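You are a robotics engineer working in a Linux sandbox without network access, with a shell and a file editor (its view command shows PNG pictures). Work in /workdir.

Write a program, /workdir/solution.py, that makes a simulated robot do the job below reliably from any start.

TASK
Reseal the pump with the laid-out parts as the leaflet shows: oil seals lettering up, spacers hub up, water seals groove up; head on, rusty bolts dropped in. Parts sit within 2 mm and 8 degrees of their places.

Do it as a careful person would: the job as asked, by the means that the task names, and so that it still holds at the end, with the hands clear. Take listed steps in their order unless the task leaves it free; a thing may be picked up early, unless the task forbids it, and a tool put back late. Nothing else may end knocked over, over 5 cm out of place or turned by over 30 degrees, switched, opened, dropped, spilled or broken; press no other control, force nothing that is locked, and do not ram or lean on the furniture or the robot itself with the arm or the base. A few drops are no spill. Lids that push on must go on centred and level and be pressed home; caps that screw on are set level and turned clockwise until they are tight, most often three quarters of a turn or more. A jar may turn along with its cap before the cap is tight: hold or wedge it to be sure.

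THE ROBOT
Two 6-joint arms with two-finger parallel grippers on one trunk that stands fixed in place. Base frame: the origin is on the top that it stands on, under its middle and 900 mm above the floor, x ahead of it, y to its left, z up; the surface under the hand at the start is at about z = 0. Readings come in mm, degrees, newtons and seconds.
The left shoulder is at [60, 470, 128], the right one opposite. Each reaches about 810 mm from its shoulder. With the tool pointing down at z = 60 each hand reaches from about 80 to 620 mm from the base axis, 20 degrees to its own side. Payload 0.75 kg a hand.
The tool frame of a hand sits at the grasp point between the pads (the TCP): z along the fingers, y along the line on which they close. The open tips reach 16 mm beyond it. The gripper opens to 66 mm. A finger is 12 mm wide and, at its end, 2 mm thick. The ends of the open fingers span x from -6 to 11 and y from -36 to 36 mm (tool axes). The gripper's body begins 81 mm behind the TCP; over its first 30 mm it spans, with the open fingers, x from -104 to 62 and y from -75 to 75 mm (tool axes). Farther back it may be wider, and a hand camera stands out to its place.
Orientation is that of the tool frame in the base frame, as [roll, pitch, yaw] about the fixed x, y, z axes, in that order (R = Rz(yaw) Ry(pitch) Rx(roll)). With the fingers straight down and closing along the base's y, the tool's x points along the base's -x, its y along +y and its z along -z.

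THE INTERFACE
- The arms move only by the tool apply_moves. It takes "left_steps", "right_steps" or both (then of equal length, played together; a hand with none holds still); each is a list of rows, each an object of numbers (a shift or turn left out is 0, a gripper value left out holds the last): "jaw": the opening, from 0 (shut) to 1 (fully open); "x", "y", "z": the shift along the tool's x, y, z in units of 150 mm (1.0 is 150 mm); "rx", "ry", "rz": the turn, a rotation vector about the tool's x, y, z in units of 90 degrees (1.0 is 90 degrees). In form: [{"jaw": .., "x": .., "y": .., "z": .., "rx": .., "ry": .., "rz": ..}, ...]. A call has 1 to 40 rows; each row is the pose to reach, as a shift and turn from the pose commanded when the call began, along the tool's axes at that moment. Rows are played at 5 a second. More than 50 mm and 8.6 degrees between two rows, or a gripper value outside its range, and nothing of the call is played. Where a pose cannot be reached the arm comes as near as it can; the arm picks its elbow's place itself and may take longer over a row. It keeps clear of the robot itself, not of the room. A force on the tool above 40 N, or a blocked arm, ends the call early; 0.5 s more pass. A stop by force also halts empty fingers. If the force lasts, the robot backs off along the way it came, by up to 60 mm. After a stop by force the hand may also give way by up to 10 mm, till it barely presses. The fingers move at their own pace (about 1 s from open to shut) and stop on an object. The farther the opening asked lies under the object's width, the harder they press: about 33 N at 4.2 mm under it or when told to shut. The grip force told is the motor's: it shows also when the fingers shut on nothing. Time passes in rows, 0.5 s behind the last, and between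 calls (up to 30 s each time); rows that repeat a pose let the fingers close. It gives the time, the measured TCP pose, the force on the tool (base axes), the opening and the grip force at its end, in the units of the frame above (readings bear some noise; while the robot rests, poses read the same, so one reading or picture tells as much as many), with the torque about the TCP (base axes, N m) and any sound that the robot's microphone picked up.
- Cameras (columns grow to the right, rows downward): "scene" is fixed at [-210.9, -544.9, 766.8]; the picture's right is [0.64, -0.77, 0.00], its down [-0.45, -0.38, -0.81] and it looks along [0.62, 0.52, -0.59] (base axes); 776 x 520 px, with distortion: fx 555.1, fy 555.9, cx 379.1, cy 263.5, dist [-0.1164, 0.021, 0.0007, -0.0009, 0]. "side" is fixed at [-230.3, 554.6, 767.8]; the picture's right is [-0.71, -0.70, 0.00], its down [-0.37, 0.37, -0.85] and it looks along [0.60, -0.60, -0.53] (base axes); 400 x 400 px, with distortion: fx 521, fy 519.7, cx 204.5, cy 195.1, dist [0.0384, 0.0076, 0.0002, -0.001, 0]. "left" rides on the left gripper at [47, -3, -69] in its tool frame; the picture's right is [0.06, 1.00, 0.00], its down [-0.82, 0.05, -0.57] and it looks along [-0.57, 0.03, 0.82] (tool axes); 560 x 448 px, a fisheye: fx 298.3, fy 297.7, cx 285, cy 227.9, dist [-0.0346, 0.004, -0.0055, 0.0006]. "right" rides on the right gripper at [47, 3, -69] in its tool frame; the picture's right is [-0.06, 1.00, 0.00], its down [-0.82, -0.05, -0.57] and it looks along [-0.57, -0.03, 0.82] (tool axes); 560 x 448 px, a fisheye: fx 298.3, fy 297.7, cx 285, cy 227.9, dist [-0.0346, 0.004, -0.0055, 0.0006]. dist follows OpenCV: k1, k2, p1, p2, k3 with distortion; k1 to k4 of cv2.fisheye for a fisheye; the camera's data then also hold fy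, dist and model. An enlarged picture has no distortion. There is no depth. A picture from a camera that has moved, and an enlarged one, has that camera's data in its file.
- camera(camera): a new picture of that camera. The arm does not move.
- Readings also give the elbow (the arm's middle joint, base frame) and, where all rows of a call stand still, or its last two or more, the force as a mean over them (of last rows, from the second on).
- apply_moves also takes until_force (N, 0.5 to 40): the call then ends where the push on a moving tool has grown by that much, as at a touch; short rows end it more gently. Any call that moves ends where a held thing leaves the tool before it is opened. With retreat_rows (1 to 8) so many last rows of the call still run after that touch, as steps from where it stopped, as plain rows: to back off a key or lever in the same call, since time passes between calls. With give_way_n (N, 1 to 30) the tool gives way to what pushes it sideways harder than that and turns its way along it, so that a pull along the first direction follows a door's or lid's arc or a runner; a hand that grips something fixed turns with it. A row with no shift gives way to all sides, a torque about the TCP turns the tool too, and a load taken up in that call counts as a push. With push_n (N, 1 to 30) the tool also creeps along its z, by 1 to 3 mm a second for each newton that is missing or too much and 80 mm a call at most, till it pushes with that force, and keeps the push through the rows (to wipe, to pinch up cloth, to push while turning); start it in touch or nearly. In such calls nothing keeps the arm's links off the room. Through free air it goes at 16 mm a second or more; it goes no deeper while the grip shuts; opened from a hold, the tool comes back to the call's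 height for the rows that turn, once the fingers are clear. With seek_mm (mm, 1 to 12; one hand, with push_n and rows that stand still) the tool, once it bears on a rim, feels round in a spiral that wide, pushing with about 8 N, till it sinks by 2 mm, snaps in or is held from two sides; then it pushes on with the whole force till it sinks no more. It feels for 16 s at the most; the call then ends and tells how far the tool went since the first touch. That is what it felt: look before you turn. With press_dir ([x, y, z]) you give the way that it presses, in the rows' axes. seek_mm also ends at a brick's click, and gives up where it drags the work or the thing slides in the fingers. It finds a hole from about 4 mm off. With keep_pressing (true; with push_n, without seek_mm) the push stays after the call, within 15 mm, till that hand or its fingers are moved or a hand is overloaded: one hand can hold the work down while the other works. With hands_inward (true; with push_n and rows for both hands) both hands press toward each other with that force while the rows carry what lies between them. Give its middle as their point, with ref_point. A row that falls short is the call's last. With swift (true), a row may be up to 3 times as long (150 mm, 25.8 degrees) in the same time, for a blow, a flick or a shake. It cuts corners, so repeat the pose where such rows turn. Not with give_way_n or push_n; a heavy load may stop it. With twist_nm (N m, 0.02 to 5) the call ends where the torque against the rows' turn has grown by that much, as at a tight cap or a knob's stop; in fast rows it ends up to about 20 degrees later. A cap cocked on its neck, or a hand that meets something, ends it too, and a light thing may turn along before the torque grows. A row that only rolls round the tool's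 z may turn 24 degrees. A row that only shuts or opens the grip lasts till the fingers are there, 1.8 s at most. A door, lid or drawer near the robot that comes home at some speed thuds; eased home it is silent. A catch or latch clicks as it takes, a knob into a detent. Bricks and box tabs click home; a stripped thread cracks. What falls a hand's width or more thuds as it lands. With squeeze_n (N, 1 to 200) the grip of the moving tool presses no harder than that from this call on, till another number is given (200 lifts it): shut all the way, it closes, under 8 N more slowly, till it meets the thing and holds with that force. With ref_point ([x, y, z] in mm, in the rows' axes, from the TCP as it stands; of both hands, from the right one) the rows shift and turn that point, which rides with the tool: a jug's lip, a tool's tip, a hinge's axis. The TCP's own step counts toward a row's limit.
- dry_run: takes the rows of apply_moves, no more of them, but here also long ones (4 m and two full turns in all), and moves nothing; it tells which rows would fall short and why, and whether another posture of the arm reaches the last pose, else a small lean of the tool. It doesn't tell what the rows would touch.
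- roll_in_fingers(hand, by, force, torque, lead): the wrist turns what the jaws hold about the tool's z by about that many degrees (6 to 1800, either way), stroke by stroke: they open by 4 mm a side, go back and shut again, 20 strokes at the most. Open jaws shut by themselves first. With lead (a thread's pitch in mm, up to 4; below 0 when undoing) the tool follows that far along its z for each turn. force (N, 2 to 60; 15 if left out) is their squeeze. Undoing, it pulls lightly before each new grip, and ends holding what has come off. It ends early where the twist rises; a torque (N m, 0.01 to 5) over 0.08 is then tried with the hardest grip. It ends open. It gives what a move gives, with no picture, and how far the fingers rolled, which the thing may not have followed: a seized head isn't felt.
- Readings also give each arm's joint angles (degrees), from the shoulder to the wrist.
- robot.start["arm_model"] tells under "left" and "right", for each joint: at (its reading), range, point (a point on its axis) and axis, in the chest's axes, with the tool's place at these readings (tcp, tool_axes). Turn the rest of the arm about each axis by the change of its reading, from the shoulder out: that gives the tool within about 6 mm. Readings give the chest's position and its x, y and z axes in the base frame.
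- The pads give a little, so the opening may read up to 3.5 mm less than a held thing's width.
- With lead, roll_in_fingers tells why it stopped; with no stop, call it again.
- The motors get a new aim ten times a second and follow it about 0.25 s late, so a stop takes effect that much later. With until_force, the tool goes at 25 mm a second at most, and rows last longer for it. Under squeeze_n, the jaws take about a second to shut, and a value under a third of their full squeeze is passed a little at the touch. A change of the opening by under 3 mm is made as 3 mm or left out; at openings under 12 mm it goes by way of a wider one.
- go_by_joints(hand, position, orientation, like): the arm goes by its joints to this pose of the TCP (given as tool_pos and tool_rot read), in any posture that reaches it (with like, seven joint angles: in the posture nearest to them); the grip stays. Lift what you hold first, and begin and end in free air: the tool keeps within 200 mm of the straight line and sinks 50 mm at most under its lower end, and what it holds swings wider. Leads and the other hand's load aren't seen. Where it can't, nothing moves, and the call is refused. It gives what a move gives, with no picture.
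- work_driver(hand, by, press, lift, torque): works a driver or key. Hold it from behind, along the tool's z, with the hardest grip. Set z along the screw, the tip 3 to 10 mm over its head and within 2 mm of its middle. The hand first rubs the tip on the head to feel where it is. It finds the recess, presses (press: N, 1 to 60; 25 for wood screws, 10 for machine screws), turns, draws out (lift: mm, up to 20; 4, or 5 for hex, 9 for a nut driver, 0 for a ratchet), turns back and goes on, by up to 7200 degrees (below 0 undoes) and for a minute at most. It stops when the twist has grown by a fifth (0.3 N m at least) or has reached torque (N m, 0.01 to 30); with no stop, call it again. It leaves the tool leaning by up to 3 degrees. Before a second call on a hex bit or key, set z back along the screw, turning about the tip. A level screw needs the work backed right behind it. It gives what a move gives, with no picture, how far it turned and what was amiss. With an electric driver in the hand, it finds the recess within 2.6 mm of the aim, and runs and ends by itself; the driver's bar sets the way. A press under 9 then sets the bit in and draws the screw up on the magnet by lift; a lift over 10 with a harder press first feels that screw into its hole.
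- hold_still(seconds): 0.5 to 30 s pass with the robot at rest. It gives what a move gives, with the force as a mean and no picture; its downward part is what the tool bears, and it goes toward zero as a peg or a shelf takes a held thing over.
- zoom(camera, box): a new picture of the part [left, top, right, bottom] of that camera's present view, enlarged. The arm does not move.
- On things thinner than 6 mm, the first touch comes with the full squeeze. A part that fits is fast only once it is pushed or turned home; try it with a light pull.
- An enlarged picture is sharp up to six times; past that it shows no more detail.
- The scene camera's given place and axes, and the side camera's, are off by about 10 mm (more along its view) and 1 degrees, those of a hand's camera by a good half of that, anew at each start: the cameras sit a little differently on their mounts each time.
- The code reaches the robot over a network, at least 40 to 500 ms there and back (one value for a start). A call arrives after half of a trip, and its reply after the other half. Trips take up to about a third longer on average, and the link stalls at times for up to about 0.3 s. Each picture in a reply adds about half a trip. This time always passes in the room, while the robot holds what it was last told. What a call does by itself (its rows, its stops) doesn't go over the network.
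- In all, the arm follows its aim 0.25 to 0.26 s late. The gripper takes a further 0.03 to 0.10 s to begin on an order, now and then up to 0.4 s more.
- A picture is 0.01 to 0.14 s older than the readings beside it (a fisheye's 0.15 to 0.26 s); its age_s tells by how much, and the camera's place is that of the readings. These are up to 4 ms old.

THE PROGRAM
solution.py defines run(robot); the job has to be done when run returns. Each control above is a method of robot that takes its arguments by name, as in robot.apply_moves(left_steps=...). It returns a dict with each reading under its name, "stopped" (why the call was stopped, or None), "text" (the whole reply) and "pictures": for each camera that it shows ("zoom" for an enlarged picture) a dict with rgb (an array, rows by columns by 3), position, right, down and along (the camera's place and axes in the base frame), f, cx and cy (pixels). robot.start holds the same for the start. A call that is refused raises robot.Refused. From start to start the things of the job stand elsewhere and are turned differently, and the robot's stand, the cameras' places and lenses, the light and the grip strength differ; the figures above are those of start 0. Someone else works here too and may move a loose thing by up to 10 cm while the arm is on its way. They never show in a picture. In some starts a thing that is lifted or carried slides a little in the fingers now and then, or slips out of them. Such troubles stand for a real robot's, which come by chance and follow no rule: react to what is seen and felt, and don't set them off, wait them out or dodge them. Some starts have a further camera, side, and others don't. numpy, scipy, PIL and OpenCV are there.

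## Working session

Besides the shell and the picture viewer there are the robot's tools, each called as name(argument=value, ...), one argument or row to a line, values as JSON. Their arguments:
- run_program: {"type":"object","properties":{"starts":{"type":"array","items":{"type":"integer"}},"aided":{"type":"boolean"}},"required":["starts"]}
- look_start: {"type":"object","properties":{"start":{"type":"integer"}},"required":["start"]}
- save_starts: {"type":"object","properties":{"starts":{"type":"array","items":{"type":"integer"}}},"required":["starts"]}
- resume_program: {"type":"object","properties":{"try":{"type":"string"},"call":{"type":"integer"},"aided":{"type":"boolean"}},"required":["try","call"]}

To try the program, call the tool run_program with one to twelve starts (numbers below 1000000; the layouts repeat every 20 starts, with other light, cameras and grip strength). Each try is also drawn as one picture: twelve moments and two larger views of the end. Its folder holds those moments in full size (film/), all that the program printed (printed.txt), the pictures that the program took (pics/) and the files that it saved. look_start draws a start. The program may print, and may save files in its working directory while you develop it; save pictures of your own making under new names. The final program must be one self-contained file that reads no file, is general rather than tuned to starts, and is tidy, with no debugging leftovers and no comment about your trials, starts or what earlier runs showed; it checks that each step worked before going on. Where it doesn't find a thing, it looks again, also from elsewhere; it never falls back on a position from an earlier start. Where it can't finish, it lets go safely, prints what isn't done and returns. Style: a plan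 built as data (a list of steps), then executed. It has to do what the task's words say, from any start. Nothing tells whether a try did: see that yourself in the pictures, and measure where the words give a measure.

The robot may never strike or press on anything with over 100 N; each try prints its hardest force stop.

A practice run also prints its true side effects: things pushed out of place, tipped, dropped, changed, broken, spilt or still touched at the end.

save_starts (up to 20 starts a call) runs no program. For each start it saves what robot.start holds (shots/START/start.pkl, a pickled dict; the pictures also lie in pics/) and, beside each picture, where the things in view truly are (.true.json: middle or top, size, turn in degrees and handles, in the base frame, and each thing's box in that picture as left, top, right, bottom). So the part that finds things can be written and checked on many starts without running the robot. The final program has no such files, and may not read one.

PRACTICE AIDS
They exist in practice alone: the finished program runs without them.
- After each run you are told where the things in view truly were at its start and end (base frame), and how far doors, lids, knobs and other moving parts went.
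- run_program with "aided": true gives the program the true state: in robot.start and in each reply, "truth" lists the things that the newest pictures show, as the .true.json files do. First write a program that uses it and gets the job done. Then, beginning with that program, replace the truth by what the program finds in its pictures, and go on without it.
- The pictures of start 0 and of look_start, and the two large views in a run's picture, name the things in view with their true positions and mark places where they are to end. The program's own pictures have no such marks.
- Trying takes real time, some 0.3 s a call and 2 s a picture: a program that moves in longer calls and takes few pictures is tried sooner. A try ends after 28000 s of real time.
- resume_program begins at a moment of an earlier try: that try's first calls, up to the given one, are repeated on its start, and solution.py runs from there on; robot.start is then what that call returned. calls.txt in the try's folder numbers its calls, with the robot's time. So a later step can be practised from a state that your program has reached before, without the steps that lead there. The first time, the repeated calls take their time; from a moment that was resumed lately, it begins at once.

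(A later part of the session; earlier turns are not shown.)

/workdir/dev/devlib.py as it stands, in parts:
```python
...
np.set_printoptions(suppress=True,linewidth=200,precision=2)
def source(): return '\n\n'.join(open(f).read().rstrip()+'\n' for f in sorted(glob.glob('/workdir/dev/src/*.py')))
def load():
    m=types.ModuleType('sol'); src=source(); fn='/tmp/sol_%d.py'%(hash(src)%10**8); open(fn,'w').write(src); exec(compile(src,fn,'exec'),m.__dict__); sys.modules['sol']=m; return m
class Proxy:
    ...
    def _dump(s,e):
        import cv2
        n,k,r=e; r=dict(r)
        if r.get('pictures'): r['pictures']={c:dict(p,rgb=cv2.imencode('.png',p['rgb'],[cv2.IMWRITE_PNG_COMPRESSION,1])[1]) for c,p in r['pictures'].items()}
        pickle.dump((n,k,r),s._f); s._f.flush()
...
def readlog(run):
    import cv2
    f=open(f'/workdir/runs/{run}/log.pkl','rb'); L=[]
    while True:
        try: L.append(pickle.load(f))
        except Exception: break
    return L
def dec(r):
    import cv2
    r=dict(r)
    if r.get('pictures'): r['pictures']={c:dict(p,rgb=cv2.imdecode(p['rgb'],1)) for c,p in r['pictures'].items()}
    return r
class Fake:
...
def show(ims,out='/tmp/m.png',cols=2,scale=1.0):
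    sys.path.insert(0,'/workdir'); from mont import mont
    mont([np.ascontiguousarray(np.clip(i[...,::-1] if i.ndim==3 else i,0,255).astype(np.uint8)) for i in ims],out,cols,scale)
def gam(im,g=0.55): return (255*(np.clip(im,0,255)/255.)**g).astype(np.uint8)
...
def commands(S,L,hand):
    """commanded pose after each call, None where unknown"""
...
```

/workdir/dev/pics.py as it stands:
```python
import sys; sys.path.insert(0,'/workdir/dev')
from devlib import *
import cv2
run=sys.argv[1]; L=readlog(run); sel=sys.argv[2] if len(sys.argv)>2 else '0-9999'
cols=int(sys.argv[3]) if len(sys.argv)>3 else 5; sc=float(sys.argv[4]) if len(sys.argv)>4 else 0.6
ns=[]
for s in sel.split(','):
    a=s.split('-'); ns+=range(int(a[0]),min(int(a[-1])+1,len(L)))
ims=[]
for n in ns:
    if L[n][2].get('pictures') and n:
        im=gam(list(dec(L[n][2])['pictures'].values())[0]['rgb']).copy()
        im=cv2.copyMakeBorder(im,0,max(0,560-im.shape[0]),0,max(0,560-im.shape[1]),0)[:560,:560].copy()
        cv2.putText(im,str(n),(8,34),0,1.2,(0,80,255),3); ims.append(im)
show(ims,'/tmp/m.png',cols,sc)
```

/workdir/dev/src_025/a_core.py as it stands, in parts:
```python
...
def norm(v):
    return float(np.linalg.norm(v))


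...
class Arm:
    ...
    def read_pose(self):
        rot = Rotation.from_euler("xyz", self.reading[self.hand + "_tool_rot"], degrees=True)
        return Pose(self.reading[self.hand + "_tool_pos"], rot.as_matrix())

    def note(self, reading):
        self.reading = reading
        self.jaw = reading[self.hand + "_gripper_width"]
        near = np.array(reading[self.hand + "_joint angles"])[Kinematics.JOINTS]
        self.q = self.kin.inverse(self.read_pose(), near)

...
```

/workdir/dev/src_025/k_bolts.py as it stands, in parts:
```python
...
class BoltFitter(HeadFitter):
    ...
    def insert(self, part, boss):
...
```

```bash
cd /workdir; grep -H "STOPPED" runs/*/out.txt | cut -c1-170 | grep -v "force" | head -20; sed -n '/^\[201\]/,/^\[320\]/p' runs/026_start1/out.txt | cut -c1-150 | grep -v stock; python dev/pics.py 026_start1 203-225,268-271,314-317 4 0.6
```

```text
runs/008_start0/out.txt:[54] STOPPED stopped in row 8 (left hand): the held thing left the tool; the commanded pose is now the measured one
runs/013_start8/out.txt:[13] STOPPED stopped in row 2 (left hand): the held thing left the tool; the commanded pose is now the measured one
runs/014_start8/out.txt:[28] STOPPED stopped in row 3 (left hand): the held thing left the tool; the commanded pose is now the measured one
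runs/024_start12/out.txt:[114] STOPPED stopped in row 3 (left hand): the held thing left the tool; the commanded pose is now the measured one
runs/024_start16/out.txt:[414] STOPPED stopped in row 3 (left hand): the held thing left the tool; the commanded pose is now the measured one
runs/026_start1/out.txt:[223] STOPPED stopped in row 8 (left hand): the held thing left the tool; the commanded pose is now the measured one
runs/026_start1/out.txt:[607] STOPPED stopped in row 1 (left hand): the held thing left the tool; the commanded pose is now the measured one
runs/026_start3/out.txt:[525] STOPPED stopped in row 1 (left hand): the held thing left the tool; the commanded pose is now the measured one
runs/026_start6/out.txt:[1023] STOPPED stopped in row 5 (left hand): the held thing left the tool; the commanded pose is now the measured one
[201] RESULT spacer 1 [0.42 0.86 0.6 ] tilt 0.37 -150 0.81
[201] fetch clean spacer [546. -68.   0.] None [4.50 right 20 -30]
[204] relocate clean spacer [546.88 -67.53  -1.89] [ 0.88  0.47 -1.89] 0.22 0.75
[206] down [-0.11 -0.05  0.62] 20 -30
[207] grip 24.60 12.60
[209] hold clean spacer [ 8.91  0.62 19.07] [ 0.18  0.62 -2.03] 0.66 0.83 jaw 24.60
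[211] put down [282.82 118.73  -0.93] [ 3.09  1.21 -0.47]
[213] fetch clean spacer [282.82 118.73  -0.93] [0.00 -120 0] [0.00 left -120 0]
[216] relocate clean spacer [281.91 115.8   -0.22] [-0.91 -2.93  0.71] 0.64 0.85
[219] down [ 0.7  -1.52  1.05] -120 0
[220] grip 17.40 12.90
[222] hold clean spacer [ 3.54  0.36 20.85] [-0.49  0.36 -0.41] 0.05 0.77 jaw 17.40
[223] STOPPED stopped in row 8 (left hand): the held thing left the tool; the commanded pose is now the measured one
[224] RESULT lost it slipped out of the fingers
[268] spacers [[0.39 [309.   122.    -0.93]]]
[268] fetch clean spacer [309.   122.    -0.93] [0.00 0 0] [0.00 left 0 0]
[270] relocate clean spacer [311.27 123.83   1.78] [2.27 1.83 2.71] 0.40 0.36
[270] RESULT lost the clean spacer is not where it lay
[314] spacers []
[314] fetch clean spacer [309.   122.    -0.93] [0.00 0 0] [0.00 left 0 0]
[316] relocate clean spacer [312.06 124.11   0.72] [3.06 2.11 1.64] 0.36 0.36
[316] RESULT lost the clean spacer is not where it lay
[360] spacers []
[360] CHECKPOINT 1
[360] fetch water seal [222.29  61.77  -1.02] [0.00 -150 0] [0.00 left -150 0]
[362] relocate water seal [221.99  61.23  -1.19] [-0.3  -0.54 -0.17] 0.30 0.97
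[364] down [ 0.36 -0.62  0.25] -150 0
[365] grip 20.40 0.00
[367] hold water seal [ 1.19  0.61 18.18] [-1.65  0.61  1.93] 2.45 0.80 jaw 19.80
[369] hold water seal [ 0.92  0.66 18.63] [-0.28  0.05  0.45] 0.86 0.79 jaw 19.80
[383] pushed [ 4.24 -0.66  0.64] 25.50
[388] RESULT water seal 1 [-0.36  0.22 -0.4 ] tilt 0.30 -175 0.86
[388] TRIAL side 1 OK   [-0.4  0.2 -0.4] tilt 0 to -175 depth 7.6 jaw 20.7 end [ 0.03 -1.13 -2.19]
[392] grip 20.70 3.60
[394] hold water seal [ 2.79  0.56 15.22] [ 0.2   0.56 -0.53] 0.40 0.79 jaw 20.70
[396] put down [260.93 171.26  -0.93] [ 1.08 -3.29 -1.89]
[398] fetch water seal [260.93 171.26  -0.93] [0.00 -140 0] [0.00 left -140 0]
[400] relocate water seal [260.12 170.97  -0.73] [-0.81 -0.29  0.19] 0.27 0.99
[404] down [ 1.35 -0.98  0.45] -140 0
[405] grip 19.80 0.70
[407] hold water seal [ 1.06  0.65 18.21] [-1.37  0.65  1.88] 2.87 0.79 jaw 19.80
[409] hold water seal [ 0.93  0.66 18.35] [-0.13  0.01  0.14] 0.59 0.77 jaw 19.80
[415] pushed [ 1.98 -1.65 -3.14] 25.20
[420] RESULT water seal 2 [-0.58 -0.08  2.46] tilt 5.72 -9 0.79
[420] TRIAL early 2 HANG [-0.6 -0.1  2.5] tilt 6 to -10 depth 5.4 jaw 20.1 end [ 0.67 -0.8  -0.86]
[429] RESULT water seal 2 [-1.8   1.35  2.42] tilt 34.38 63 0.50
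[429] TRIAL   nudge 1.50 HANG [-1.8  1.4  2.4] tilt 34 to 63
[437] RESULT water seal 2 [-1.89  1.44  2.25] tilt 34.37 63 0.51
[437] TRIAL   nudge 0 HANG [-1.9  1.4  2.2] tilt 34 to 64
[446] RESULT water seal 2 [-2.04  1.53  2.32] tilt 33.52 63 0.51
[446] TRIAL   nudge -1.50 HANG [-2.   1.5  2.3] tilt 34 to 64
[454] grip 19.20 0.00
[456] hold water seal [ 2.75 -0.06 16.16] [ 0.3  -0.06  0.21] 1.67 0.08 jaw 19.20
[456] TRIAL   takeoff failed
[458] RESULT water seal 2 [0.57 1.15 2.81] tilt 37.10 117 0.49
[462] grip 18.00 0.00
[464] hold water seal [ 1.38  0.15 15.57] [-0.39  0.15 -0.59] 3.37 0.10 jaw 18.00
[464] TRIAL   takeoff failed
[466] RESULT water seal 2 [-1.99  1.44  2.55] tilt 34.00 64 0.49
[474] grip 17.10 0.10
[476] hold water seal [ 2.39  0.2  14.97] [ 0.07  0.2  -0.82] 4.04 0.10 jaw 17.10
[476] TRIAL   takeoff failed
[478] RESULT water seal 2 [0.76 1.04 2.87] tilt 36.32 115 0.49
[478] TRIAL lost take off
[480] fetch water seal [369.29  55.59  -0.38] [0.00 -140 0] [0.00 left -140 0]
[482] relocate water seal [369.49  54.64  -0.61] [ 0.2  -0.95 -0.23] 0.34 0.98
[484] down [ 0.88 -1.08  0.13] -140 0
[485] grip 20.40 0.90
[487] hold water seal [ 2.52  0.04 14.41] [-0.33  0.04 -1.72] 6.35 0.46 jaw 20.40
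[489] hold water seal [ 1.87  0.7  15.22] [-0.65  0.66  0.82] 4.73 0.57 jaw 20.40
[498] pushed [ 2.36 -0.95  0.13] 25.50
[503] RESULT water seal 0 [-0.4  -0.39 -0.33] tilt 0.40 -153 0.87
[503] TRIAL lay 0 OK   [-0.4 -0.4 -0.3] tilt 0 to -153 depth 3.1 jaw 20.4 end [-1.16 -0.51 -0.53]
[512] grip 20.70 4.10
[514] hold water seal [ 1.23  0.59 15.71] [-0.67  0.59 -0.52] 1.93 0.73 jaw 20.70
[516] put down [394.79  50.28  -0.93] [-0.79 -2.28 -1.06]
[518] fetch water seal [394.79  50.28  -0.93] [0.00 -140 0] [0.00 left -140 0]
[521] relocate water seal [394.01  49.    -0.5 ] [-0.78 -1.27  0.43] 0.02 0.96
[523] down [-0.86  0.2   0.02] -140 0
[524] grip 20.70 0.60
[526] hold water seal [ 3.17  0.54 16.4 ] [-0.13  0.54 -0.32] 0.72 0.79 jaw 20.70
[528] hold water seal [ 2.97  0.68 16.7 ] [-0.21  0.14  0.3 ] 5.83 0.18 jaw 20.70
[528] TRIAL lost the water seal is not in the fingers
[530] fetch water seal [ 391.96 -222.91   -0.83] None [0.00 right -20 0]
[533] relocate water seal [ 392.79 -223.16   -1.01] [ 0.82 -0.25 -0.18] 0.25 0.97
[537] down [1.37 1.39 0.84] -20 0
[538] grip 20.10 0.70
[540] hold water seal [ 2.53  0.61 18.61] [-1.54  0.61  1.79] 2.15 0.91 jaw 20.10
[542] put down [154.67 -62.78  -0.93] [-0.69  2.72  1.3 ]
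[544] fetch water seal [154.67 -62.78  -0.93] [0.00 10 0] [0.00 left 10 0]
[547] relocate water seal [153.96 -65.34  -1.31] [-0.71 -2.57 -0.39] 0.25 0.95
[549] down [ 0.27  0.55 -0.54] 10 0
[550] grip 19.80 0.90
[552] hold water seal [ 2.2   0.74 17.69] [-0.49  0.74  2.11] 2.49 0.79 jaw 19.80
[554] hold water seal [ 1.96  0.73 18.  ] [-0.24 -0.01  0.31] 0.72 0.81 jaw 19.80
[563] pushed [ 3.9  -0.61 -0.47] 25.50
[568] RESULT water seal 2 [-0.44  0.72 -1.15] tilt 4.30 138 0.48
[568] TRIAL side 2 OK   [-0.4  0.7 -1.1] tilt 4 to 139 depth 5.9 jaw 20.7 end [-0.1  -0.95 -2.17]
[572] grip 20.70 2.90
[574] hold water seal [ 2.4   0.51 17.77] [-0.02  0.51  1.18] 5.54 0.67 jaw 20.70
[576] put down [261.04 171.73  -0.93] [ 0.94 -3.68 -0.57]
[578] fetch water seal [261.04 171.73  -0.93] [0.00 -140 0] [0.00 left -140 0]
[580] relocate water seal [260.37 170.67  -0.42] [-0.67 -1.06  0.5 ] 0.15 0.98
[582] down [0.51 0.08 0.01] -140 0
[583] grip 19.80 1.60
[585] hold water seal [ 1.6   0.64 17.83] [-0.46  0.64  1.85] 2.86 0.79 jaw 19.80
[587] hold water seal [ 1.5   0.63 18.04] [-0.09 -0.01  0.21] 0.63 0.79 jaw 19.80
[593] pushed [ 2.3  -0.76 -2.18] 24.00
[598] RESULT water seal 0 [-0.11 -0.15 -0.36] tilt 0.22 -132 0.81
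[598] TRIAL early 0 OK   [-0.1 -0.1 -0.4] tilt 0 to -133 depth 2.9 jaw 19.8 end [-0.01 -0.26 -1.39]
[606] grip 19.80 31.90
[607] STOPPED stopped in row 1 (left hand): the held thing left the tool; the commanded pose is now the measured one
[609] hold water seal [ 2.18  0.62 15.43] [ 0.08  0.62 -0.88] 0.41 0.75 jaw 19.80
[611] put down [394.13  49.69  -0.93] [-0.13 -1.7  -1.62]
[613] fetch water seal [394.13  49.69  -0.93] [0.00 -140 0] [0.00 left -140 0]
[615] relocate water seal [393.23  48.54  -0.48] [-0.9  -1.15  0.45] 0.34 0.99
[619] down [ 0.28  0.9  -0.01] -140 0
[620] grip 19.80 0.80
[622] hold water seal [ 0.81  0.65 17.88] [-1.34  0.65  1.8 ] 2.99 0.78 jaw 19.80
[624] hold water seal [ 0.45  0.67 18.46] [-0.36  0.02  0.58] 0.43 0.77 jaw 19.80
[634] pushed [ 3.39 -0.77  2.76] 24.00
[639] RESULT water seal 1 [-0.79  0.16  7.02] tilt 31.06 140 0.81
[639] TRIAL lay 1 HANG [-0.8  0.2  7. ] tilt 31 to 141 depth 8.6 jaw 19.8 end [-0.55 -0.51 -1.13]
[648] RESULT water seal 1 [-0.25  0.2   7.17] tilt 19.83 132 0.82
[648] TRIAL   nudge 0 HANG [-0.2  0.2  7.2] tilt 20 to 132
[657] RESULT water seal 1 [-0.27  0.68  5.6 ] tilt 10.17 139 0.78
[657] TRIAL   nudge -1.50 HANG [-0.3  0.7  5.6] tilt 10 to 140
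[666] RESULT water seal 1 [-0.32  0.33  2.99] tilt 5.16 -28 0.85
[666] TRIAL   nudge 1.50 HANG [-0.3  0.3  3. ] tilt 5 to -29
[672] grip 20.70 4.30
[674] hold water seal [ 2.55  0.59 16.78] [ 0.03  0.59 -0.11] 0.31 0.77 jaw 20.70
[676] put down [261.68 171.13  -0.93] [ 0.32 -3.11 -0.35]
[678] fetch water seal [261.68 171.13  -0.93] [0.00 -140 0] [0.00 left -140 0]
[680] relocate water seal [261.3  169.8   -0.66] [-0.37 -1.33  0.26] 0.22 0.96
[682] down [ 0.03 -0.2   0.48] -140 0
[683] grip 20.70 0.60
[685] hold water seal [ 2.37  0.52 15.83] [-0.23  0.52 -0.92] 0.64 0.79 jaw 20.70
[687] hold water seal [ 2.26  0.54 16.01] [-0.1   0.02  0.18] 0.18 0.75 jaw 20.70
[699] RESULT water seal 2 [-0.27  0.07  6.34] tilt 16.80 16 0.84
[699] TRIAL fb 2 HANG [-0.3  0.1  6.3] tilt 17 to 16 depth 8.7 jaw 20.7 end [ 0.52  0.32 -0.66]
[707] RESULT water seal 2 [-0.45  0.33  6.29] tilt 13.93 30 0.85
[707] TRIAL   nudge 0 HANG [-0.4  0.3  6.3] tilt 14 to 31
[716] RESULT water seal 2 [-0.42  0.38  6.65] tilt 15.26 32 0.82
[716] TRIAL   nudge -1.50 HANG [-0.4  0.4  6.6] tilt 15 to 32
[724] RESULT water seal 2 [-0.38  0.72 -2.39] tilt 2.03 -99 0.90
[724] TRIAL   nudge 1.50 OK   [-0.4  0.7 -2.4] tilt 2 to -99
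[728] grip 20.40 3.90
[730] hold water seal [ 1.91  0.56 17.69] [-0.18  0.56  0.26] 0.39 0.77 jaw 20.40
[732] put down [261.38 170.84  -0.93] [ 0.61 -2.79 -0.27]
[734] fetch water seal [261.38 170.84  -0.93] [0.00 -140 0] [0.00 left -140 0]
[736] relocate water seal [261.07 170.3   -0.48] [-0.3  -0.55  0.45] 0.24 0.97
[738] down [ 0.69 -0.2   0.05] -140 0
[739] grip 20.10 1.60
[741] hold water seal [ 1.2   0.73 17.72] [-1.17  0.73  1.69] 2.88 0.79 jaw 20.10
[743] hold water seal [ 1.13  0.79 17.79] [-0.07  0.05  0.07] 0.56 0.83 jaw 20.10
[754] pushed [ 3.92 -0.31  0.28] 24.90
[759] RESULT water seal 0 [1.45 1.41 1.31] tilt 14.56 54 0.75
[759] TRIAL side 0 HANG [1.5 1.4 1.3] tilt 15 to 54 depth 3.1 jaw 20.1 end [ 0.69 -0.67 -2.3 ]
[769] RESULT water seal 0 [-0.31  0.01 -0.48] tilt 0.54 -126 0.85
[769] TRIAL   nudge -1.50 OK   [-0.3  0.  -0.5] tilt 1 to -127
[773] grip 20.40 3.20
[775] hold water seal [ 0.67  0.63 13.83] [-0.66  0.63 -0.45] 2.07 0.69 jaw 20.40
[777] put down [394.93  49.17  -0.93] [-0.9  -1.2  -2.79]
[779] fetch water seal [394.93  49.17  -0.93] [0.00 -140 0] [0.00 left -140 0]
[782] relocate water seal [395.21  47.82  -0.51] [ 0.28 -1.35  0.42] 0.30 0.98
[784] down [ 0.24 -0.33  0.26] -140 0
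[785] grip 18.30 2.80
[787] hold water seal [ 0.8   0.22 16.87] [-2.06  0.22  0.62] 1.72 0.53 jaw 18.30
[789] hold water seal [ 0.65  0.39 17.12] [-0.15  0.17  0.24] 0.33 0.48 jaw 18.30
[796] pushed [ 1.45 -1.75 -2.91] 24.60
[801] RESULT water seal 1 [-0.31 -0.08  3.14] tilt 5.60 -12 0.81
[801] TRIAL early 1 HANG [-0.3 -0.1  3.1] tilt 6 to -12 depth 6.4 jaw 19.5 end [ 0.06 -0.72 -1.77]
[809] RESULT water seal 1 [-0.57  0.61  0.06] tilt 0.66 -116 0.85
[809] TRIAL   nudge -1.50 OK   [-0.6  0.6  0.1] tilt 1 to -116
[813] grip 20.40 2.80
[815] hold water seal [ 3.03  0.6  15.83] [-0.59  0.6  -0.2 ] 0.55 0.76 jaw 20.40
[817] put down [261.59 171.5   -0.93] [ 0.41 -3.51 -1.4 ]
[819] fetch water seal [261.59 171.5   -0.93] [0.00 -140 0] [0.00 left -140 0]
[821] relocate water seal [260.81 171.28  -0.69] [-0.79 -0.22  0.23] 0.13 0.95
[825] down [ 0.48 -0.37  0.46] -140 0
[826] grip 19.80 0.80
[828] hold water seal [ 0.85  0.73 18.18] [-1.41  0.73  1.77] 2.59 0.77 jaw 19.80
[830] hold water seal [ 0.45  0.78 18.89] [-0.4   0.05  0.7 ] 0.88 0.80 jaw 19.80
[837] pushed [ 2.25 -0.49 -0.44] 24.00
[842] RESULT water seal 2 [ 0.3  -0.24  7.  ] tilt 22.94 67 0.72
[842] TRIAL lay 2 HANG [ 0.3 -0.2  7. ] tilt 23 to 67 depth 7.9 jaw 19.8 end [-0.08  0.05 -1.82]
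[851] RESULT water seal 2 [ 0.26 -0.03  7.05] tilt 25.06 67 0.75
[851] TRIAL   nudge -1.50 HANG [ 0.3 -0.   7. ] tilt 25 to 68
[860] RESULT water seal 2 [0.18 0.96 7.24] tilt 10.88 44 0.78
[860] TRIAL   nudge 1.50 HANG [0.2 1.  7.2] tilt 11 to 45
[869] RESULT water seal 2 [-0.24  0.64  7.81] tilt 8.17 46 0.79
[869] TRIAL   nudge 0 HANG [-0.2  0.6  7.8] tilt 8 to 47
[875] grip 20.40 3.30
[877] hold water seal [ 1.95  0.53 15.31] [ 0.06  0.53 -0.11] 0.95 0.71 jaw 20.40
[879] put down [261.61 169.9   -0.93] [ 0.4  -1.92 -1.74]
[881] fetch water seal [261.61 169.9   -0.93] [0.00 -140 0] [0.00 left -140 0]
[883] relocate water seal [260.94 170.06  -0.66] [-0.67  0.17  0.27] 0.17 0.98
[886] down [ 1.26 -0.68  0.34] -140 0
[887] grip 20.70 0.40
[889] hold water seal [ 1.53  0.47 15.73] [-0.38  0.47 -0.58] 3.34 0.79 jaw 20.70
[891] hold water seal [ 1.51  0.34 15.84] [-0.02 -0.14  0.11] 1.22 0.77 jaw 20.70
[900] RESULT water seal 0 [ 0.74 -0.72 -0.55] tilt 8.38 63 0.58
[900] TRIAL fb 0 HANG [ 0.7 -0.7 -0.6] tilt 8 to 63 depth 3.1 jaw 20.7 end [ 0.62  1.27 -1.85]
[909] RESULT water seal 0 [-0.64 -0.23  0.03] tilt 0.08 -95 0.80
[909] TRIAL   nudge -1.50 OK   [-0.6 -0.2  0. ] tilt 0 to -95
[912] grip 20.40 4.30
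[914] hold water seal [ 2.3   0.57 17.52] [-0.51  0.57 -0.15] 1.93 0.76 jaw 20.40
[916] put down [394.64  49.46  -0.93] [-0.65 -1.43  0.33]
[918] fetch water seal [394.64  49.46  -0.93] [0.00 -140 0] [0.00 left -140 0]
[920] relocate water seal [393.9   48.56  -0.71] [-0.74 -0.9   0.21] 0.22 0.94
[923] down [ 1.16 -0.37  0.26] -140 0
[924] grip 19.80 1.00
[926] hold water seal [ 0.62  0.66 17.89] [-1.57  0.66  1.64] 3.11 0.79 jaw 19.80
[928] hold water seal [ 0.38  0.71 18.27] [-0.24  0.05  0.38] 0.45 0.79 jaw 19.80
[935] pushed [ 2.52 -0.48 -1.17] 24.90
[940] RESULT water seal 1 [-0.11 -0.11  4.38] tilt 14.60 19 0.84
[940] TRIAL side 1 HANG [-0.1 -0.1  4.4] tilt 15 to 19 depth 5.6 jaw 20.7 end [ 0.64 -1.   -2.57]
[948] RESULT water seal 1 [-0.12  0.32  0.77] tilt 2.39 145 0.87
[948] TRIAL   nudge 1.50 OK   [-0.1  0.3  0.8] tilt 2 to 145
[952] grip 20.40 4.50
[954] hold water seal [ 1.69  0.58 15.08] [-0.32  0.58 -0.11] 0.22 0.76 jaw 20.40
[956] put down [261.86 170.91  -0.93] [ 0.15 -2.93 -2.2 ]
[958] fetch water seal [261.86 170.91  -0.93] [0.00 -140 0] [0.00 left -140 0]
[960] relocate water seal [260.59 170.81  -0.65] [-1.27 -0.1   0.28] 0.12 0.96
[964] down [ 1.27 -0.37  0.24] -140 0
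[965] grip 18.60 3.00
[967] hold water seal [ 0.78  0.87 18.44] [-0.51  0.87  2.04] 2.27 0.45 jaw 18.60
[969] hold water seal [-0.23  0.62 20.11] [-1.01 -0.25  1.68] 1.69 0.54 jaw 18.60
[976] pushed [ 1.72 -1.59 -2.36] 23.70
[981] RESULT water seal 2 [-0.53  0.76  6.51] tilt 6.96 -29 0.82
[981] TRIAL early 2 HANG [-0.5  0.8  6.5] tilt 7 to -29 depth 8.6 jaw 18.6 end [ 0.26 -1.33 -2.22]
[991] RESULT water seal 2 [-0.53  0.38 -2.36] tilt 3.90 55 0.62
[991] TRIAL   nudge 1.50 OK   [-0.5  0.4 -2.4] tilt 4 to 56
[994] grip 20.40 3.80
[996] hold water seal [ 2.93  0.61 15.54] [0.56 0.61 0.34] 4.50 0.69 jaw 20.40
[998] put down [261.59 170.02  -0.93] [ 0.42 -2.02 -1.73]
[1000] fetch water seal [261.59 170.02  -0.93] [0.00 -140 0] [0.00 left -140 0]
[1002] relocate water seal [260.91 169.57  -0.19] [-0.68 -0.45  0.74] 0.26 0.97
[1004] down [ 0.52 -1.33 -0.06] -140 0
[1005] grip 20.10 1.10
[1007] hold water seal [ 1.71  0.61 17.82] [-1.2   0.61  1.82] 3.01 0.73 jaw 20.10
[1009] hold water seal [ 1.34  0.73 18.49] [-0.38  0.12  0.67] 0.95 0.82 jaw 20.10
[1019] pushed [ 2.52 -1.86  0.98] 25.20
[1024] RESULT water seal 0 [-0.13  0.06 -0.54] tilt 0.24 44 0.82
[1024] TRIAL lay 0 OK   [-0.1  0.1 -0.5] tilt 0 to 44 depth 1.0 jaw 20.1 end [-0.31 -0.82 -0.91]
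[1028] grip 20.70 4.40
[1030] hold water seal [ 3.19  0.57 16.81] [-0.01  0.57 -0.57] 0.54 0.69 jaw 20.70
[1032] put down [393.9   49.16  -0.93] [ 0.09 -1.15  0.29]
[1034] fetch water seal [393.9   49.16  -0.93] [0.00 -140 0] [0.00 left -140 0]
[1036] relocate water seal [393.34  48.28  -0.62] [-0.56 -0.88  0.3 ] 0.20 0.95
[1038] down [-0.51 -0.5   0.08] -140 0
[1039] grip 21.00 0.10
[1041] hold water seal [ 4.29  0.14 16.92] [ 0.55  0.14 -0.05] 4.04 0.08 jaw 21.00
[1041] TRIAL pickfail 20.50 21.00 the water seal is not in the fingers
[1041] fetch water seal [393.34  48.28  -0.62] [0.00 -140 0] [0.00 left -140 0]
[1043] relocate water seal [394.03  47.91  -0.75] [ 0.69 -0.37 -0.12] 0.38 0.97
[1045] down [-0.64 -0.55  0.22] -140 0
[1046] grip 20.40 1.50
[1048] hold water seal [ 2.97  0.57 16.44] [-0.63  0.57  0.03] 1.08 0.81 jaw 20.40
[1050] hold water seal [ 3.05  0.57 16.53] [0.08 0.   0.09] 0.66 0.69 jaw 20.40
[1060] RESULT water seal 1 [-0.38 -0.17  5.24] tilt 13.68 12 0.85
[1060] TRIAL fb 1 HANG [-0.4 -0.2  5.2] tilt 14 to 13 depth 7.2 jaw 20.4 end [ 0.55  0.1  -0.53]
[1068] RESULT water seal 1 [-0.17  0.05  4.79] tilt 8.16 -2 0.85
[1068] TRIAL   nudge 1.50 HANG [-0.2  0.1  4.8] tilt 8 to -2
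[1077] RESULT water seal 1 [-0.72 -0.06  0.31] tilt 0.76 -133 0.83
[1077] TRIAL   nudge 0 OK   [-0.7 -0.1  0.3] tilt 1 to -133
[1081] grip 20.40 4.30
[1083] hold water seal [ 3.14  0.5  14.07] [-0.27  0.5  -0.28] 2.06 0.76 jaw 20.40
[1085] put down [262.12 170.31  -0.93] [-0.1  -2.35 -2.88]
```

View /tmp/m.png

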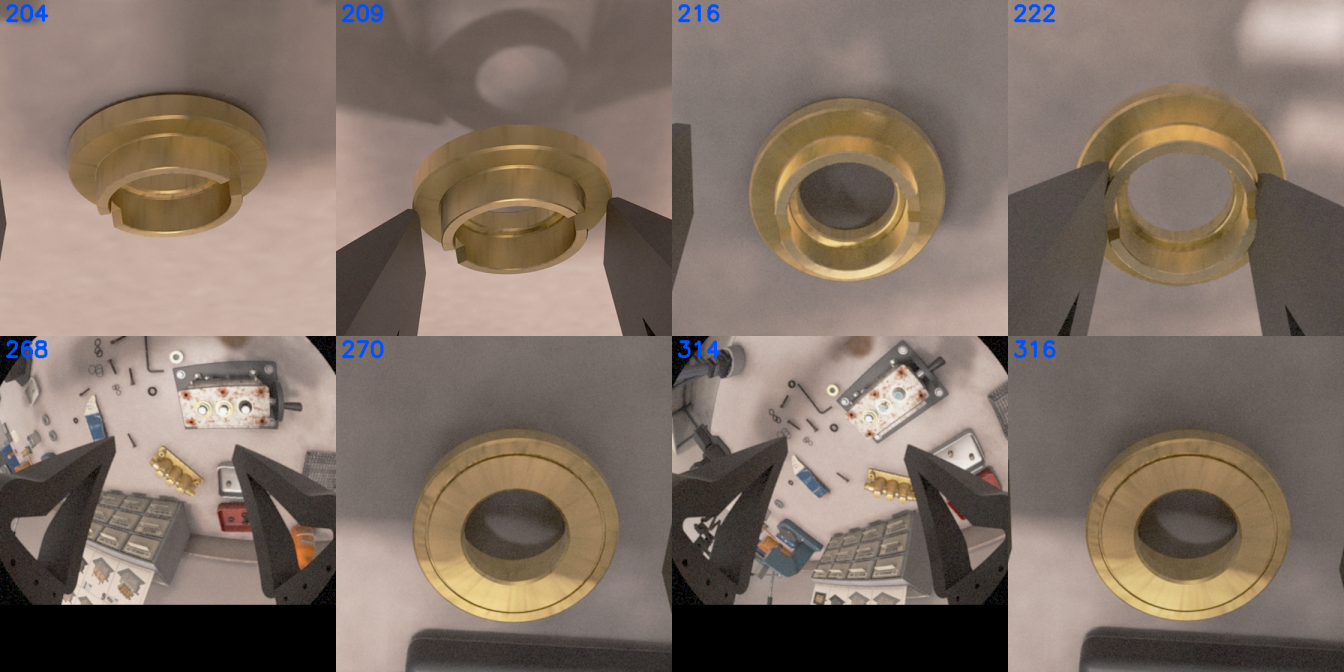

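```bash
cd /workdir; cat > dev/multi.py <<'EOF'
import sys; sys.path.insert(0,'/workdir/dev')
from devlib import *
import cv2
cols,sc=int(sys.argv[1]),float(sys.argv[2]); ims=[]
for a in sys.argv[3:]:
    run,sel=a.split(':'); L=readlog(run); ns=[]
    for s in sel.split(','):
        b=s.split('-'); ns+=range(int(b[0]),min(int(b[-1])+1,len(L)))
    for n in ns:
        if L[n][2].get('pictures') and n:
            im=gam(list(dec(L[n][2])['pictures'].values())[0]['rgb']).copy()
            im=cv2.copyMakeBorder(im,0,max(0,560-im.shape[0]),0,max(0,560-im.shape[1]),0)[:560,:560].copy()
            cv2.putText(im,run.split('start')[1]+':'+str(n),(8,34),0,1.2,(0,80,255),3); ims.append(im)
show(ims,'/tmp/m.png',cols,sc)
EOF
python dev/multi.py 5 0.55 026_start6:62-82 026_start3:80-96 026_start16:62-71,230-250; grep -E "relocate|fetch" runs/026_start6/out.txt | head -2;  grep -E "relocate|fetch" runs/026_start3/out.txt | sed -n 3,4p; grep -E "relocate|fetch" runs/026_start16/out.txt | sed -n '1,2p;17,18p'
```

```text
[61] fetch oil seal [222.02  -3.72   1.28] [13.85 -70 -15] [8.81 left -70 -25]
[64] relocate oil seal [222.14  -4.     1.8 ] [ 0.12 -0.28  0.51] 9.24 0.96
[79] fetch oil seal [319.39 -44.4   -1.45] [3.00 -110 -20] [0.00 right 40 0]
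[81] relocate oil seal [319.82 -45.61  -1.66] [ 0.44 -1.22 -0.21] 4.68 0.82
[61] fetch oil seal [510.03  81.75  -1.55] [3.12 -40 -15] [3.12 left -40 -15]
[64] relocate oil seal [509.4   82.53  -2.39] [-0.64  0.78 -0.84] 0.37 0.85
[229] fetch clean spacer [420.  73.   0.] [0.00 -130 0] [0.00 left -130 0]
[231] relocate clean spacer [421.74  73.47  -0.54] [ 1.74  0.47 -0.54] 0.53 0.84
```

View /tmp/m.png

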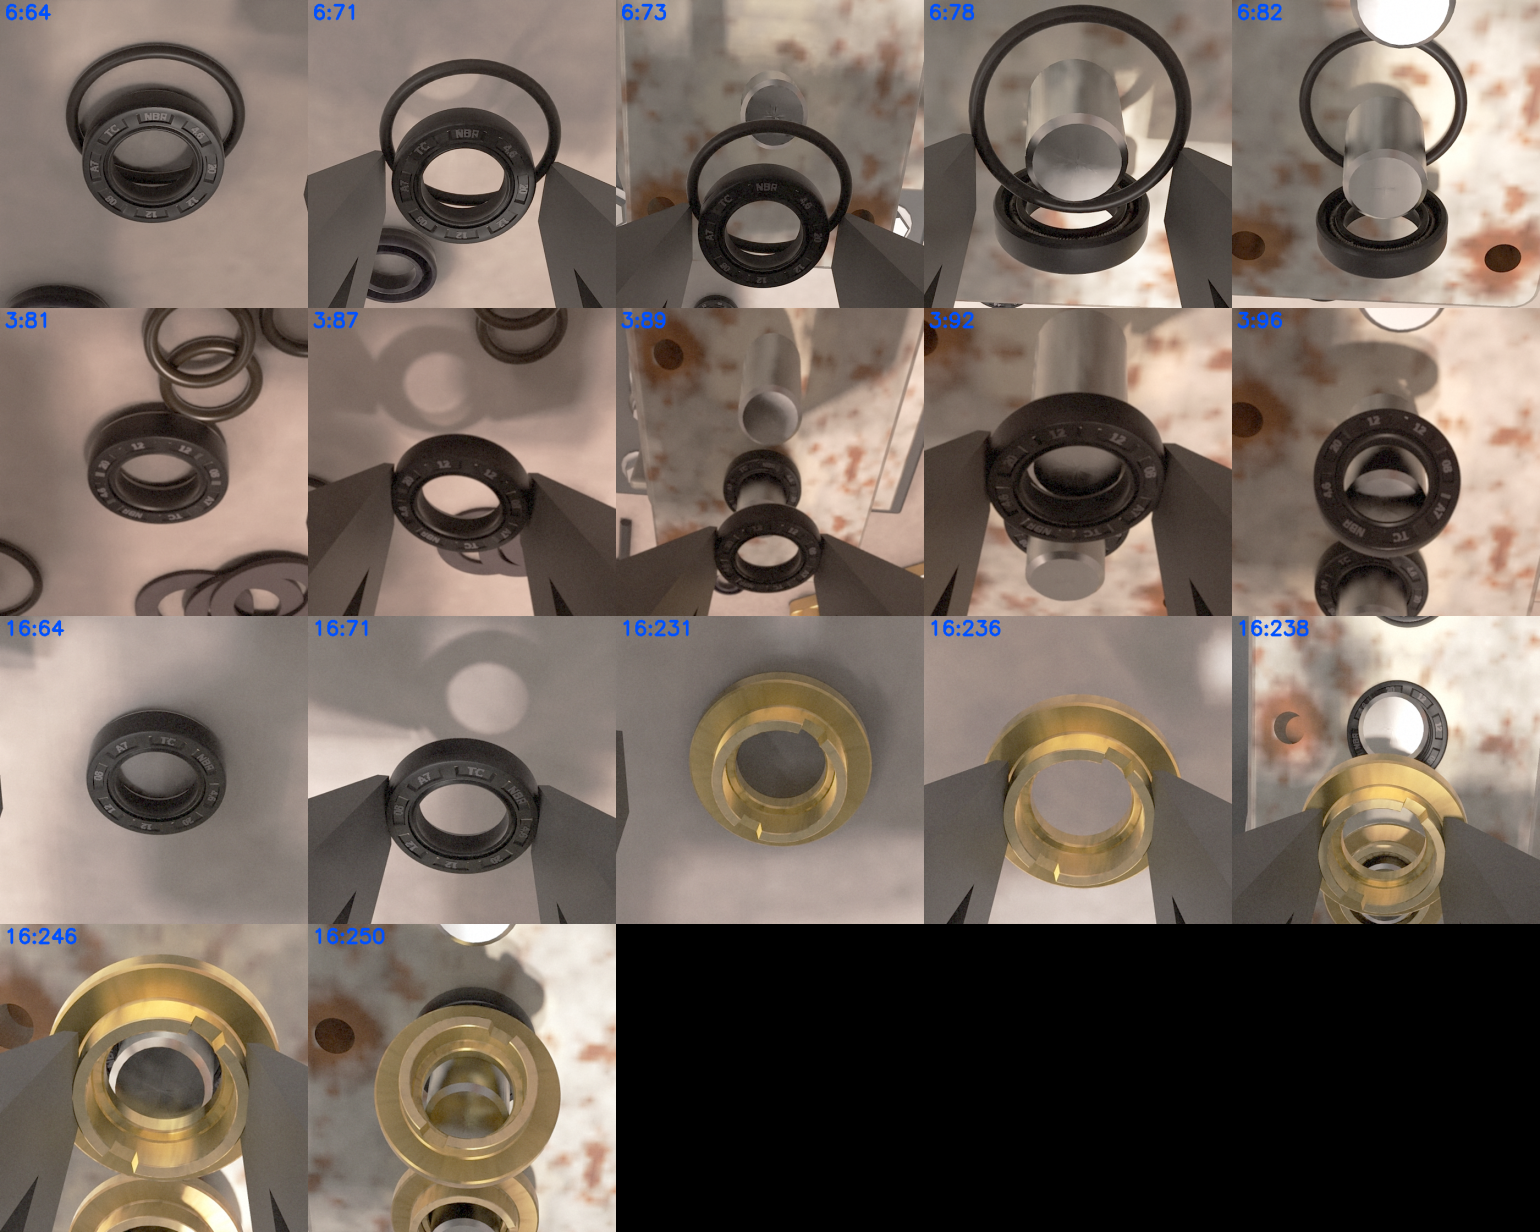

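```bash
cd /workdir; cat > dev/holds.py <<'EOF'
import sys,re,glob
for f in sorted(glob.glob('/workdir/runs/%s*/out.txt'%sys.argv[1])):
    L=open(f).read().split('\n'); rel=None; out=[]
    for i,l in enumerate(L):
        nums=lambda s:[float(v) for v in re.findall(r'-?\d+\.?\d*',s.split('] ',1)[1])]
        if ' relocate ' in l: rel=nums(l); kind=l.split()[2][:3]
        if ' down ' in l and 'put' not in l and 'set' not in l and kind==sys.argv[2]:
            d=nums(l); h=[nums(x) for x in L[i+1:i+4] if ' hold ' in x]
            if h: h=h[0]; out.append('%s (%d,%d) z%.1f dn%.1f l%d: prior %.1f fit %.1f,%.1f t%.0f s%.2f'%(l.split()[0],rel[0],rel[1],rel[2],d[2],d[4],h[2]-h[5],h[0],h[2],h[6],h[7]))
    print(f.split('/')[3]); [print('   ',o) for o in out[:5]]
EOF
python dev/holds.py 026 oil; grep -n -A4 "^\[231\]" runs/026_start16/out.txt | cut -c1-130
```

```text
026_start1
    [65] (321,-84) z-0.3 dn0.1 l0: prior 16.4 fit 1.2,15.8 t9 s0.70
    [77] (199,-53) z-0.9 dn-0.7 l0: prior 16.3 fit 3.4,15.7 t1 s0.71
    [100] (278,-212) z-1.1 dn1.0 l0: prior 17.3 fit 2.3,16.6 t4 s0.71
    [112] (199,-49) z-0.9 dn-0.0 l0: prior 15.9 fit 2.6,15.3 t2 s0.75
    [129] (325,-217) z-1.3 dn1.1 l0: prior 17.3 fit 3.1,16.3 t4 s0.74
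026_start16
    [68] (509,82) z-2.4 dn1.8 l-15: prior 18.9 fit 7.2,18.8 t5 s0.22
    [119] (509,82) z-2.3 dn1.7 l-15: prior 21.1 fit 6.4,20.6 t2 s0.31
    [139] (435,-46) z-0.9 dn0.5 l-10: prior 18.1 fit 3.1,17.7 t3 s0.69
    [152] (183,-3) z-0.3 dn1.2 l0: prior 17.4 fit 2.7,16.6 t4 s0.75
    [173] (219,-160) z-0.8 dn0.7 l0: prior 16.9 fit 2.4,15.7 t4 s0.75
026_start17
    [66] (272,47) z-0.4 dn1.1 l0: prior 17.2 fit 3.5,16.1 t4 s0.65
    [102] (386,-23) z-0.4 dn0.6 l-15: prior 17.4 fit 4.7,17.0 t2 s0.55
    [121] (300,-229) z-0.4 dn-0.2 l0: prior 16.0 fit 3.0,15.4 t4 s0.70
    [135] (150,-64) z1.5 dn0.5 l0: prior 16.9 fit 3.2,16.0 t3 s0.75
026_start3
    [66] (209,89) z-1.7 dn0.7 l0: prior 16.8 fit 3.1,16.0 t4 s0.68
    [84] (319,-45) z-1.7 dn0.1 l-20: prior 17.2 fit 5.6,17.4 t3 s0.38
    [215] (214,-157) z-1.5 dn-0.1 l0: prior 16.1 fit 2.5,15.0 t4 s0.68
    [228] (139,-65) z-0.6 dn0.1 l0: prior 16.3 fit 2.3,15.4 t4 s0.75
026_start4
    [67] (498,138) z-3.5 dn0.9 l-5: prior 17.4 fit 4.2,16.8 t4 s0.67
    [85] (301,-133) z-2.4 dn1.2 l0: prior 17.4 fit 2.3,16.0 t4 s0.73
    [99] (175,-37) z-0.7 dn0.8 l0: prior 18.2 fit 2.7,17.9 t4 s0.77
    [119] (521,-23) z-2.2 dn-0.2 l-30: prior 16.5 fit 7.4,17.3 t0 s0.51
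    [132] (177,-27) z-0.8 dn0.6 l0: prior 17.0 fit 2.7,16.4 t4 s0.75
026_start6
    [68] (222,-4) z1.8 dn-1.3 l-15: prior 15.4 fit 6.2,15.5 t2 s0.75
    [142] (378,77) z-0.2 dn0.6 l0: prior 16.7 fit 3.5,16.2 t3 s0.79
    [176] (284,157) z-0.1 dn0.5 l0: prior 16.5 fit 3.2,15.7 t4 s0.78
    [254] (294,-172) z-0.5 dn0.4 l0: prior 16.7 fit 0.8,15.7 t4 s0.68
    [267] (245,-5) z-0.1 dn0.1 l0: prior 16.2 fit 2.5,15.3 t3 s0.77
74:[231] relocate clean spacer [421.74  73.47  -0.54] [ 1.74  0.47 -0.54] 0.53 0.84
75-[233] down [-0.06 -0.2   0.44] -130 0
76-[234] grip 17.60 13.20
77-[236] hold clean spacer [ 0.87  0.57 24.55] [-1.91  0.57  0.79] 9.36 0.43 jaw 17.60
78-[238] hold clean spacer [ 0.88  0.62 24.47] [ 0.01  0.05 -0.08] 0.75 0.53 jaw 17.60
```

```bash
cd /workdir; cat > /tmp/t.py <<'EOF'
import sys; sys.path.insert(0,'/workdir/dev')
from devlib import *
S=load()
for run in ['026_start16','026_start4','026_start1','026_start17']:
    L=readlog(run); arm=S.Arm(Fake(L),'left'); C=commands(S,L,'left'); prev=None; rows=[]
    for n,(name,k,r) in enumerate(L):
        if 'left_tool_pos' not in r: continue
        q0=arm.q.copy(); p0=arm.read_pose().p; arm.note(r)
        if name=='apply_moves' and 'left_steps' in k and 'squeeze_n' in k:
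            rows.append((n,arm.read_pose().p-p0,arm.q-q0,k['left_steps'][-1].get('jaw'),k['squeeze_n'],p0[2],r['text'][:0]))
    big=[x for x in rows if np.linalg.norm(x[1])>0.8]
    print(run,len(rows),'moved',len(big))
    for x in big[:7]: print('   ',x[0],x[1],x[2],'jaw %.2f'%x[3],x[4],'z %.0f'%x[5])
L=readlog('026_start16'); print(L[234][1]); print(L[234][2]['text'][:700])
EOF
python /tmp/t.py
```

```text
026_start16 29 moved 17
    69 [-0.8 -1.1  0.5] [ 0.12 -0.01 -0.09  0.03  0.1  -0.09] jaw 0.00 12 z 22
    72 [ 0.8 -0.6  1.5] [ 0.03 -0.07 -0.1  -0.14 -0.12  0.1 ] jaw 0.61 200 z 40
    120 [ 0.9 -0.2  2.6] [ 0.02  0.05 -0.63 -0.24  0.61  0.  ] jaw 0.00 12 z 22
    165 [-0.8  0.8  0.1] [-0.07 -0.03  0.02  0.13  0.29 -0.21] jaw 0.38 200 z 118
    195 [-0.2  0.9  0. ] [-0.01 -0.05  0.07 -0.16  0.1   0.04] jaw 0.38 200 z 116
    226 [-0.1  1.2 -0.1] [-0.04 -0.07  0.12 -0.15  0.09 -0.1 ] jaw 0.36 200 z 116
    234 [ 0.4 -0.1  3.1] [-0.03 -0.05 -0.53  0.01  0.68 -0.03] jaw 0.00 15 z 22
026_start4 34 moved 10
    100 [ 0.4 -0.3  1.5] [-0.03 -0.1  -0.11 -0.02  0.12 -0.02] jaw 0.00 12 z 20
    133 [ 0.5 -0.7  0.4] [-0.06 -0.02 -0.04  0.07 -0.15 -0.09] jaw 0.00 12 z 19
    151 [ 0.4 -0.3  0.7] [-0.02 -0.04 -0.08 -0.    0.02 -0.02] jaw 0.00 15 z 22
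    201 [ 0.3 -1.1  0.9] [-0.03  0.02 -0.21  0.07 -0.02 -0.05] jaw 0.00 15 z 24
    255 [-2.8 -0.4  0.6] [ 0.36 -0.07 -0.04  0.09  0.52  0.41] jaw 0.46 200 z 17
    306 [-4.   0.1  0.3] [ 0.44 -0.05  0.02  0.15  0.72  0.46] jaw 0.46 200 z 18
    342 [-1.   0.5  0.4] [ 0.08 -0.03 -0.07 -0.12  0.34  0.16] jaw 0.30 200 z 23
026_start1 79 moved 25
    78 [ 1.2 -1.   1. ] [-0.06 -0.02 -0.16 -0.12 -0.12 -0.04] jaw 0.00 12 z 13
    142 [ 0.3 -0.8  0. ] [ 0.03  0.04 -0.07 -0.11 -0.16  0.06] jaw 0.00 12 z 14
    151 [0.5 0.6 0.5] [-0.04 -0.04 -0.03 -0.14  0.04 -0.1 ] jaw 0.39 200 z 113
    181 [0.5 0.9 0.4] [-0.03 -0.04 -0.01 -0.23  0.09 -0.08] jaw 0.36 200 z 113
    198 [0.4 0.9 0.2] [-0.1  -0.02 -0.03 -0.09  0.1  -0.05] jaw 0.36 200 z 115
    397 [-0.8 -0.8  0.1] [ 0.25  0.04 -0.07 -0.15  0.07  0.23] jaw 0.46 200 z 15
    496 [-0.7  0.6 -0.4] [ 0.02  0.03  0.03 -0.02  0.22  0.02] jaw 0.38 200 z 112
026_start17 58 moved 21
    87 [-1.1  0.7 -0.2] [ 0.04 -0.01  0.06 -0.02  0.29  0.25] jaw 0.00 12 z 109
    103 [-0.4 -1.4  0.1] [ 0.1   0.    0.04  0.04 -0.33 -0.22] jaw 0.00 12 z 22
    156 [-0.2 -0.5 -0.6] [ 0.04  0.01  0.1   0.08 -0.17 -0.08] jaw 0.00 12 z 113
    205 [-0.9  0.6 -0.3] [-0.03 -0.12  0.23  0.06 -0.02 -0.06] jaw 0.36 200 z 125
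    242 [ 0.8 -0.2  0.4] [-0.08  0.07 -0.19  0.08  0.04 -0.11] jaw 0.38 200 z 119
    285 [-1.3 -1.   0.1] [ 0.15  0.   -0.02  0.29  0.06 -0.04] jaw 0.46 200 z 18
    349 [-2.4 -0.4  0.6] [ 0.25 -0.12  0.04  0.24  0.34  0.2 ] jaw 0.46 200 z 17
{'left_steps': [{'x': -0.002033055335720822, 'y': 0.011486714816916977, 'z': -0.057821542066885175, 'rx': -0.009288096982326263, 'ry': -0.0009254585380343572, 'rz': -0.0008419524389640226}, {'x': -0.002033055335720822, 'y': 0.011486714816916977, 'z': -0.057821542066885175, 'rx': -0.009288096982326268, 'ry': -0.0009254585380343567, 'rz': -0.0008419524389640106, 'jaw': 0.0}, {'x': -0.002033055335720822, 'y': 0.011486714816916977, 'z': -0.057821542066885175, 'rx': -0.009288096982326268, 'ry': -0.0009254585380343567, 'rz': -0.0008419524389640106, 'jaw': 0.0}], 'squeeze_n': 15}
time: 501.4
left_tool_pos: [420.4, 59.6, 25.4]
left_tool_rot: [177.8, 0.7, 49.5]
left_ft_force: [-2.6, 2.4, -0.5]
left_mean force: [-5.6, 6.65, -1.11]
left_wrist_torque: [0.07, 0.01, -0.05]
left_gripper_width: 17.6
left_gripper_force: 13.2
left_joint angles: [48.6, 43.3, 0.0, 62.2, 0.4, 72.2, -82.1]
left_elbow: [224.9, 283.1, 304.9]
right_tool_pos: [264.6, -418.5, 240.5]
right_tool_rot: [177.7, -1.0, -168.4]
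right_ft_force: [-0.2, 1.2, -0.5]
right_mean force: [0.05, 0.5, -0.18]
right_wrist_torque: [0.04, -0.04, -0.03]
right_gripper_width: 27.7
right_gripper_force: 0.0
right_joint angles: [11.9, -27.4, 0.0, 113.9, 2.3, 94.5, 0.4]
right_elbow: [-22.9, -488.1, 422.1]
left joints allow a turn ab
```

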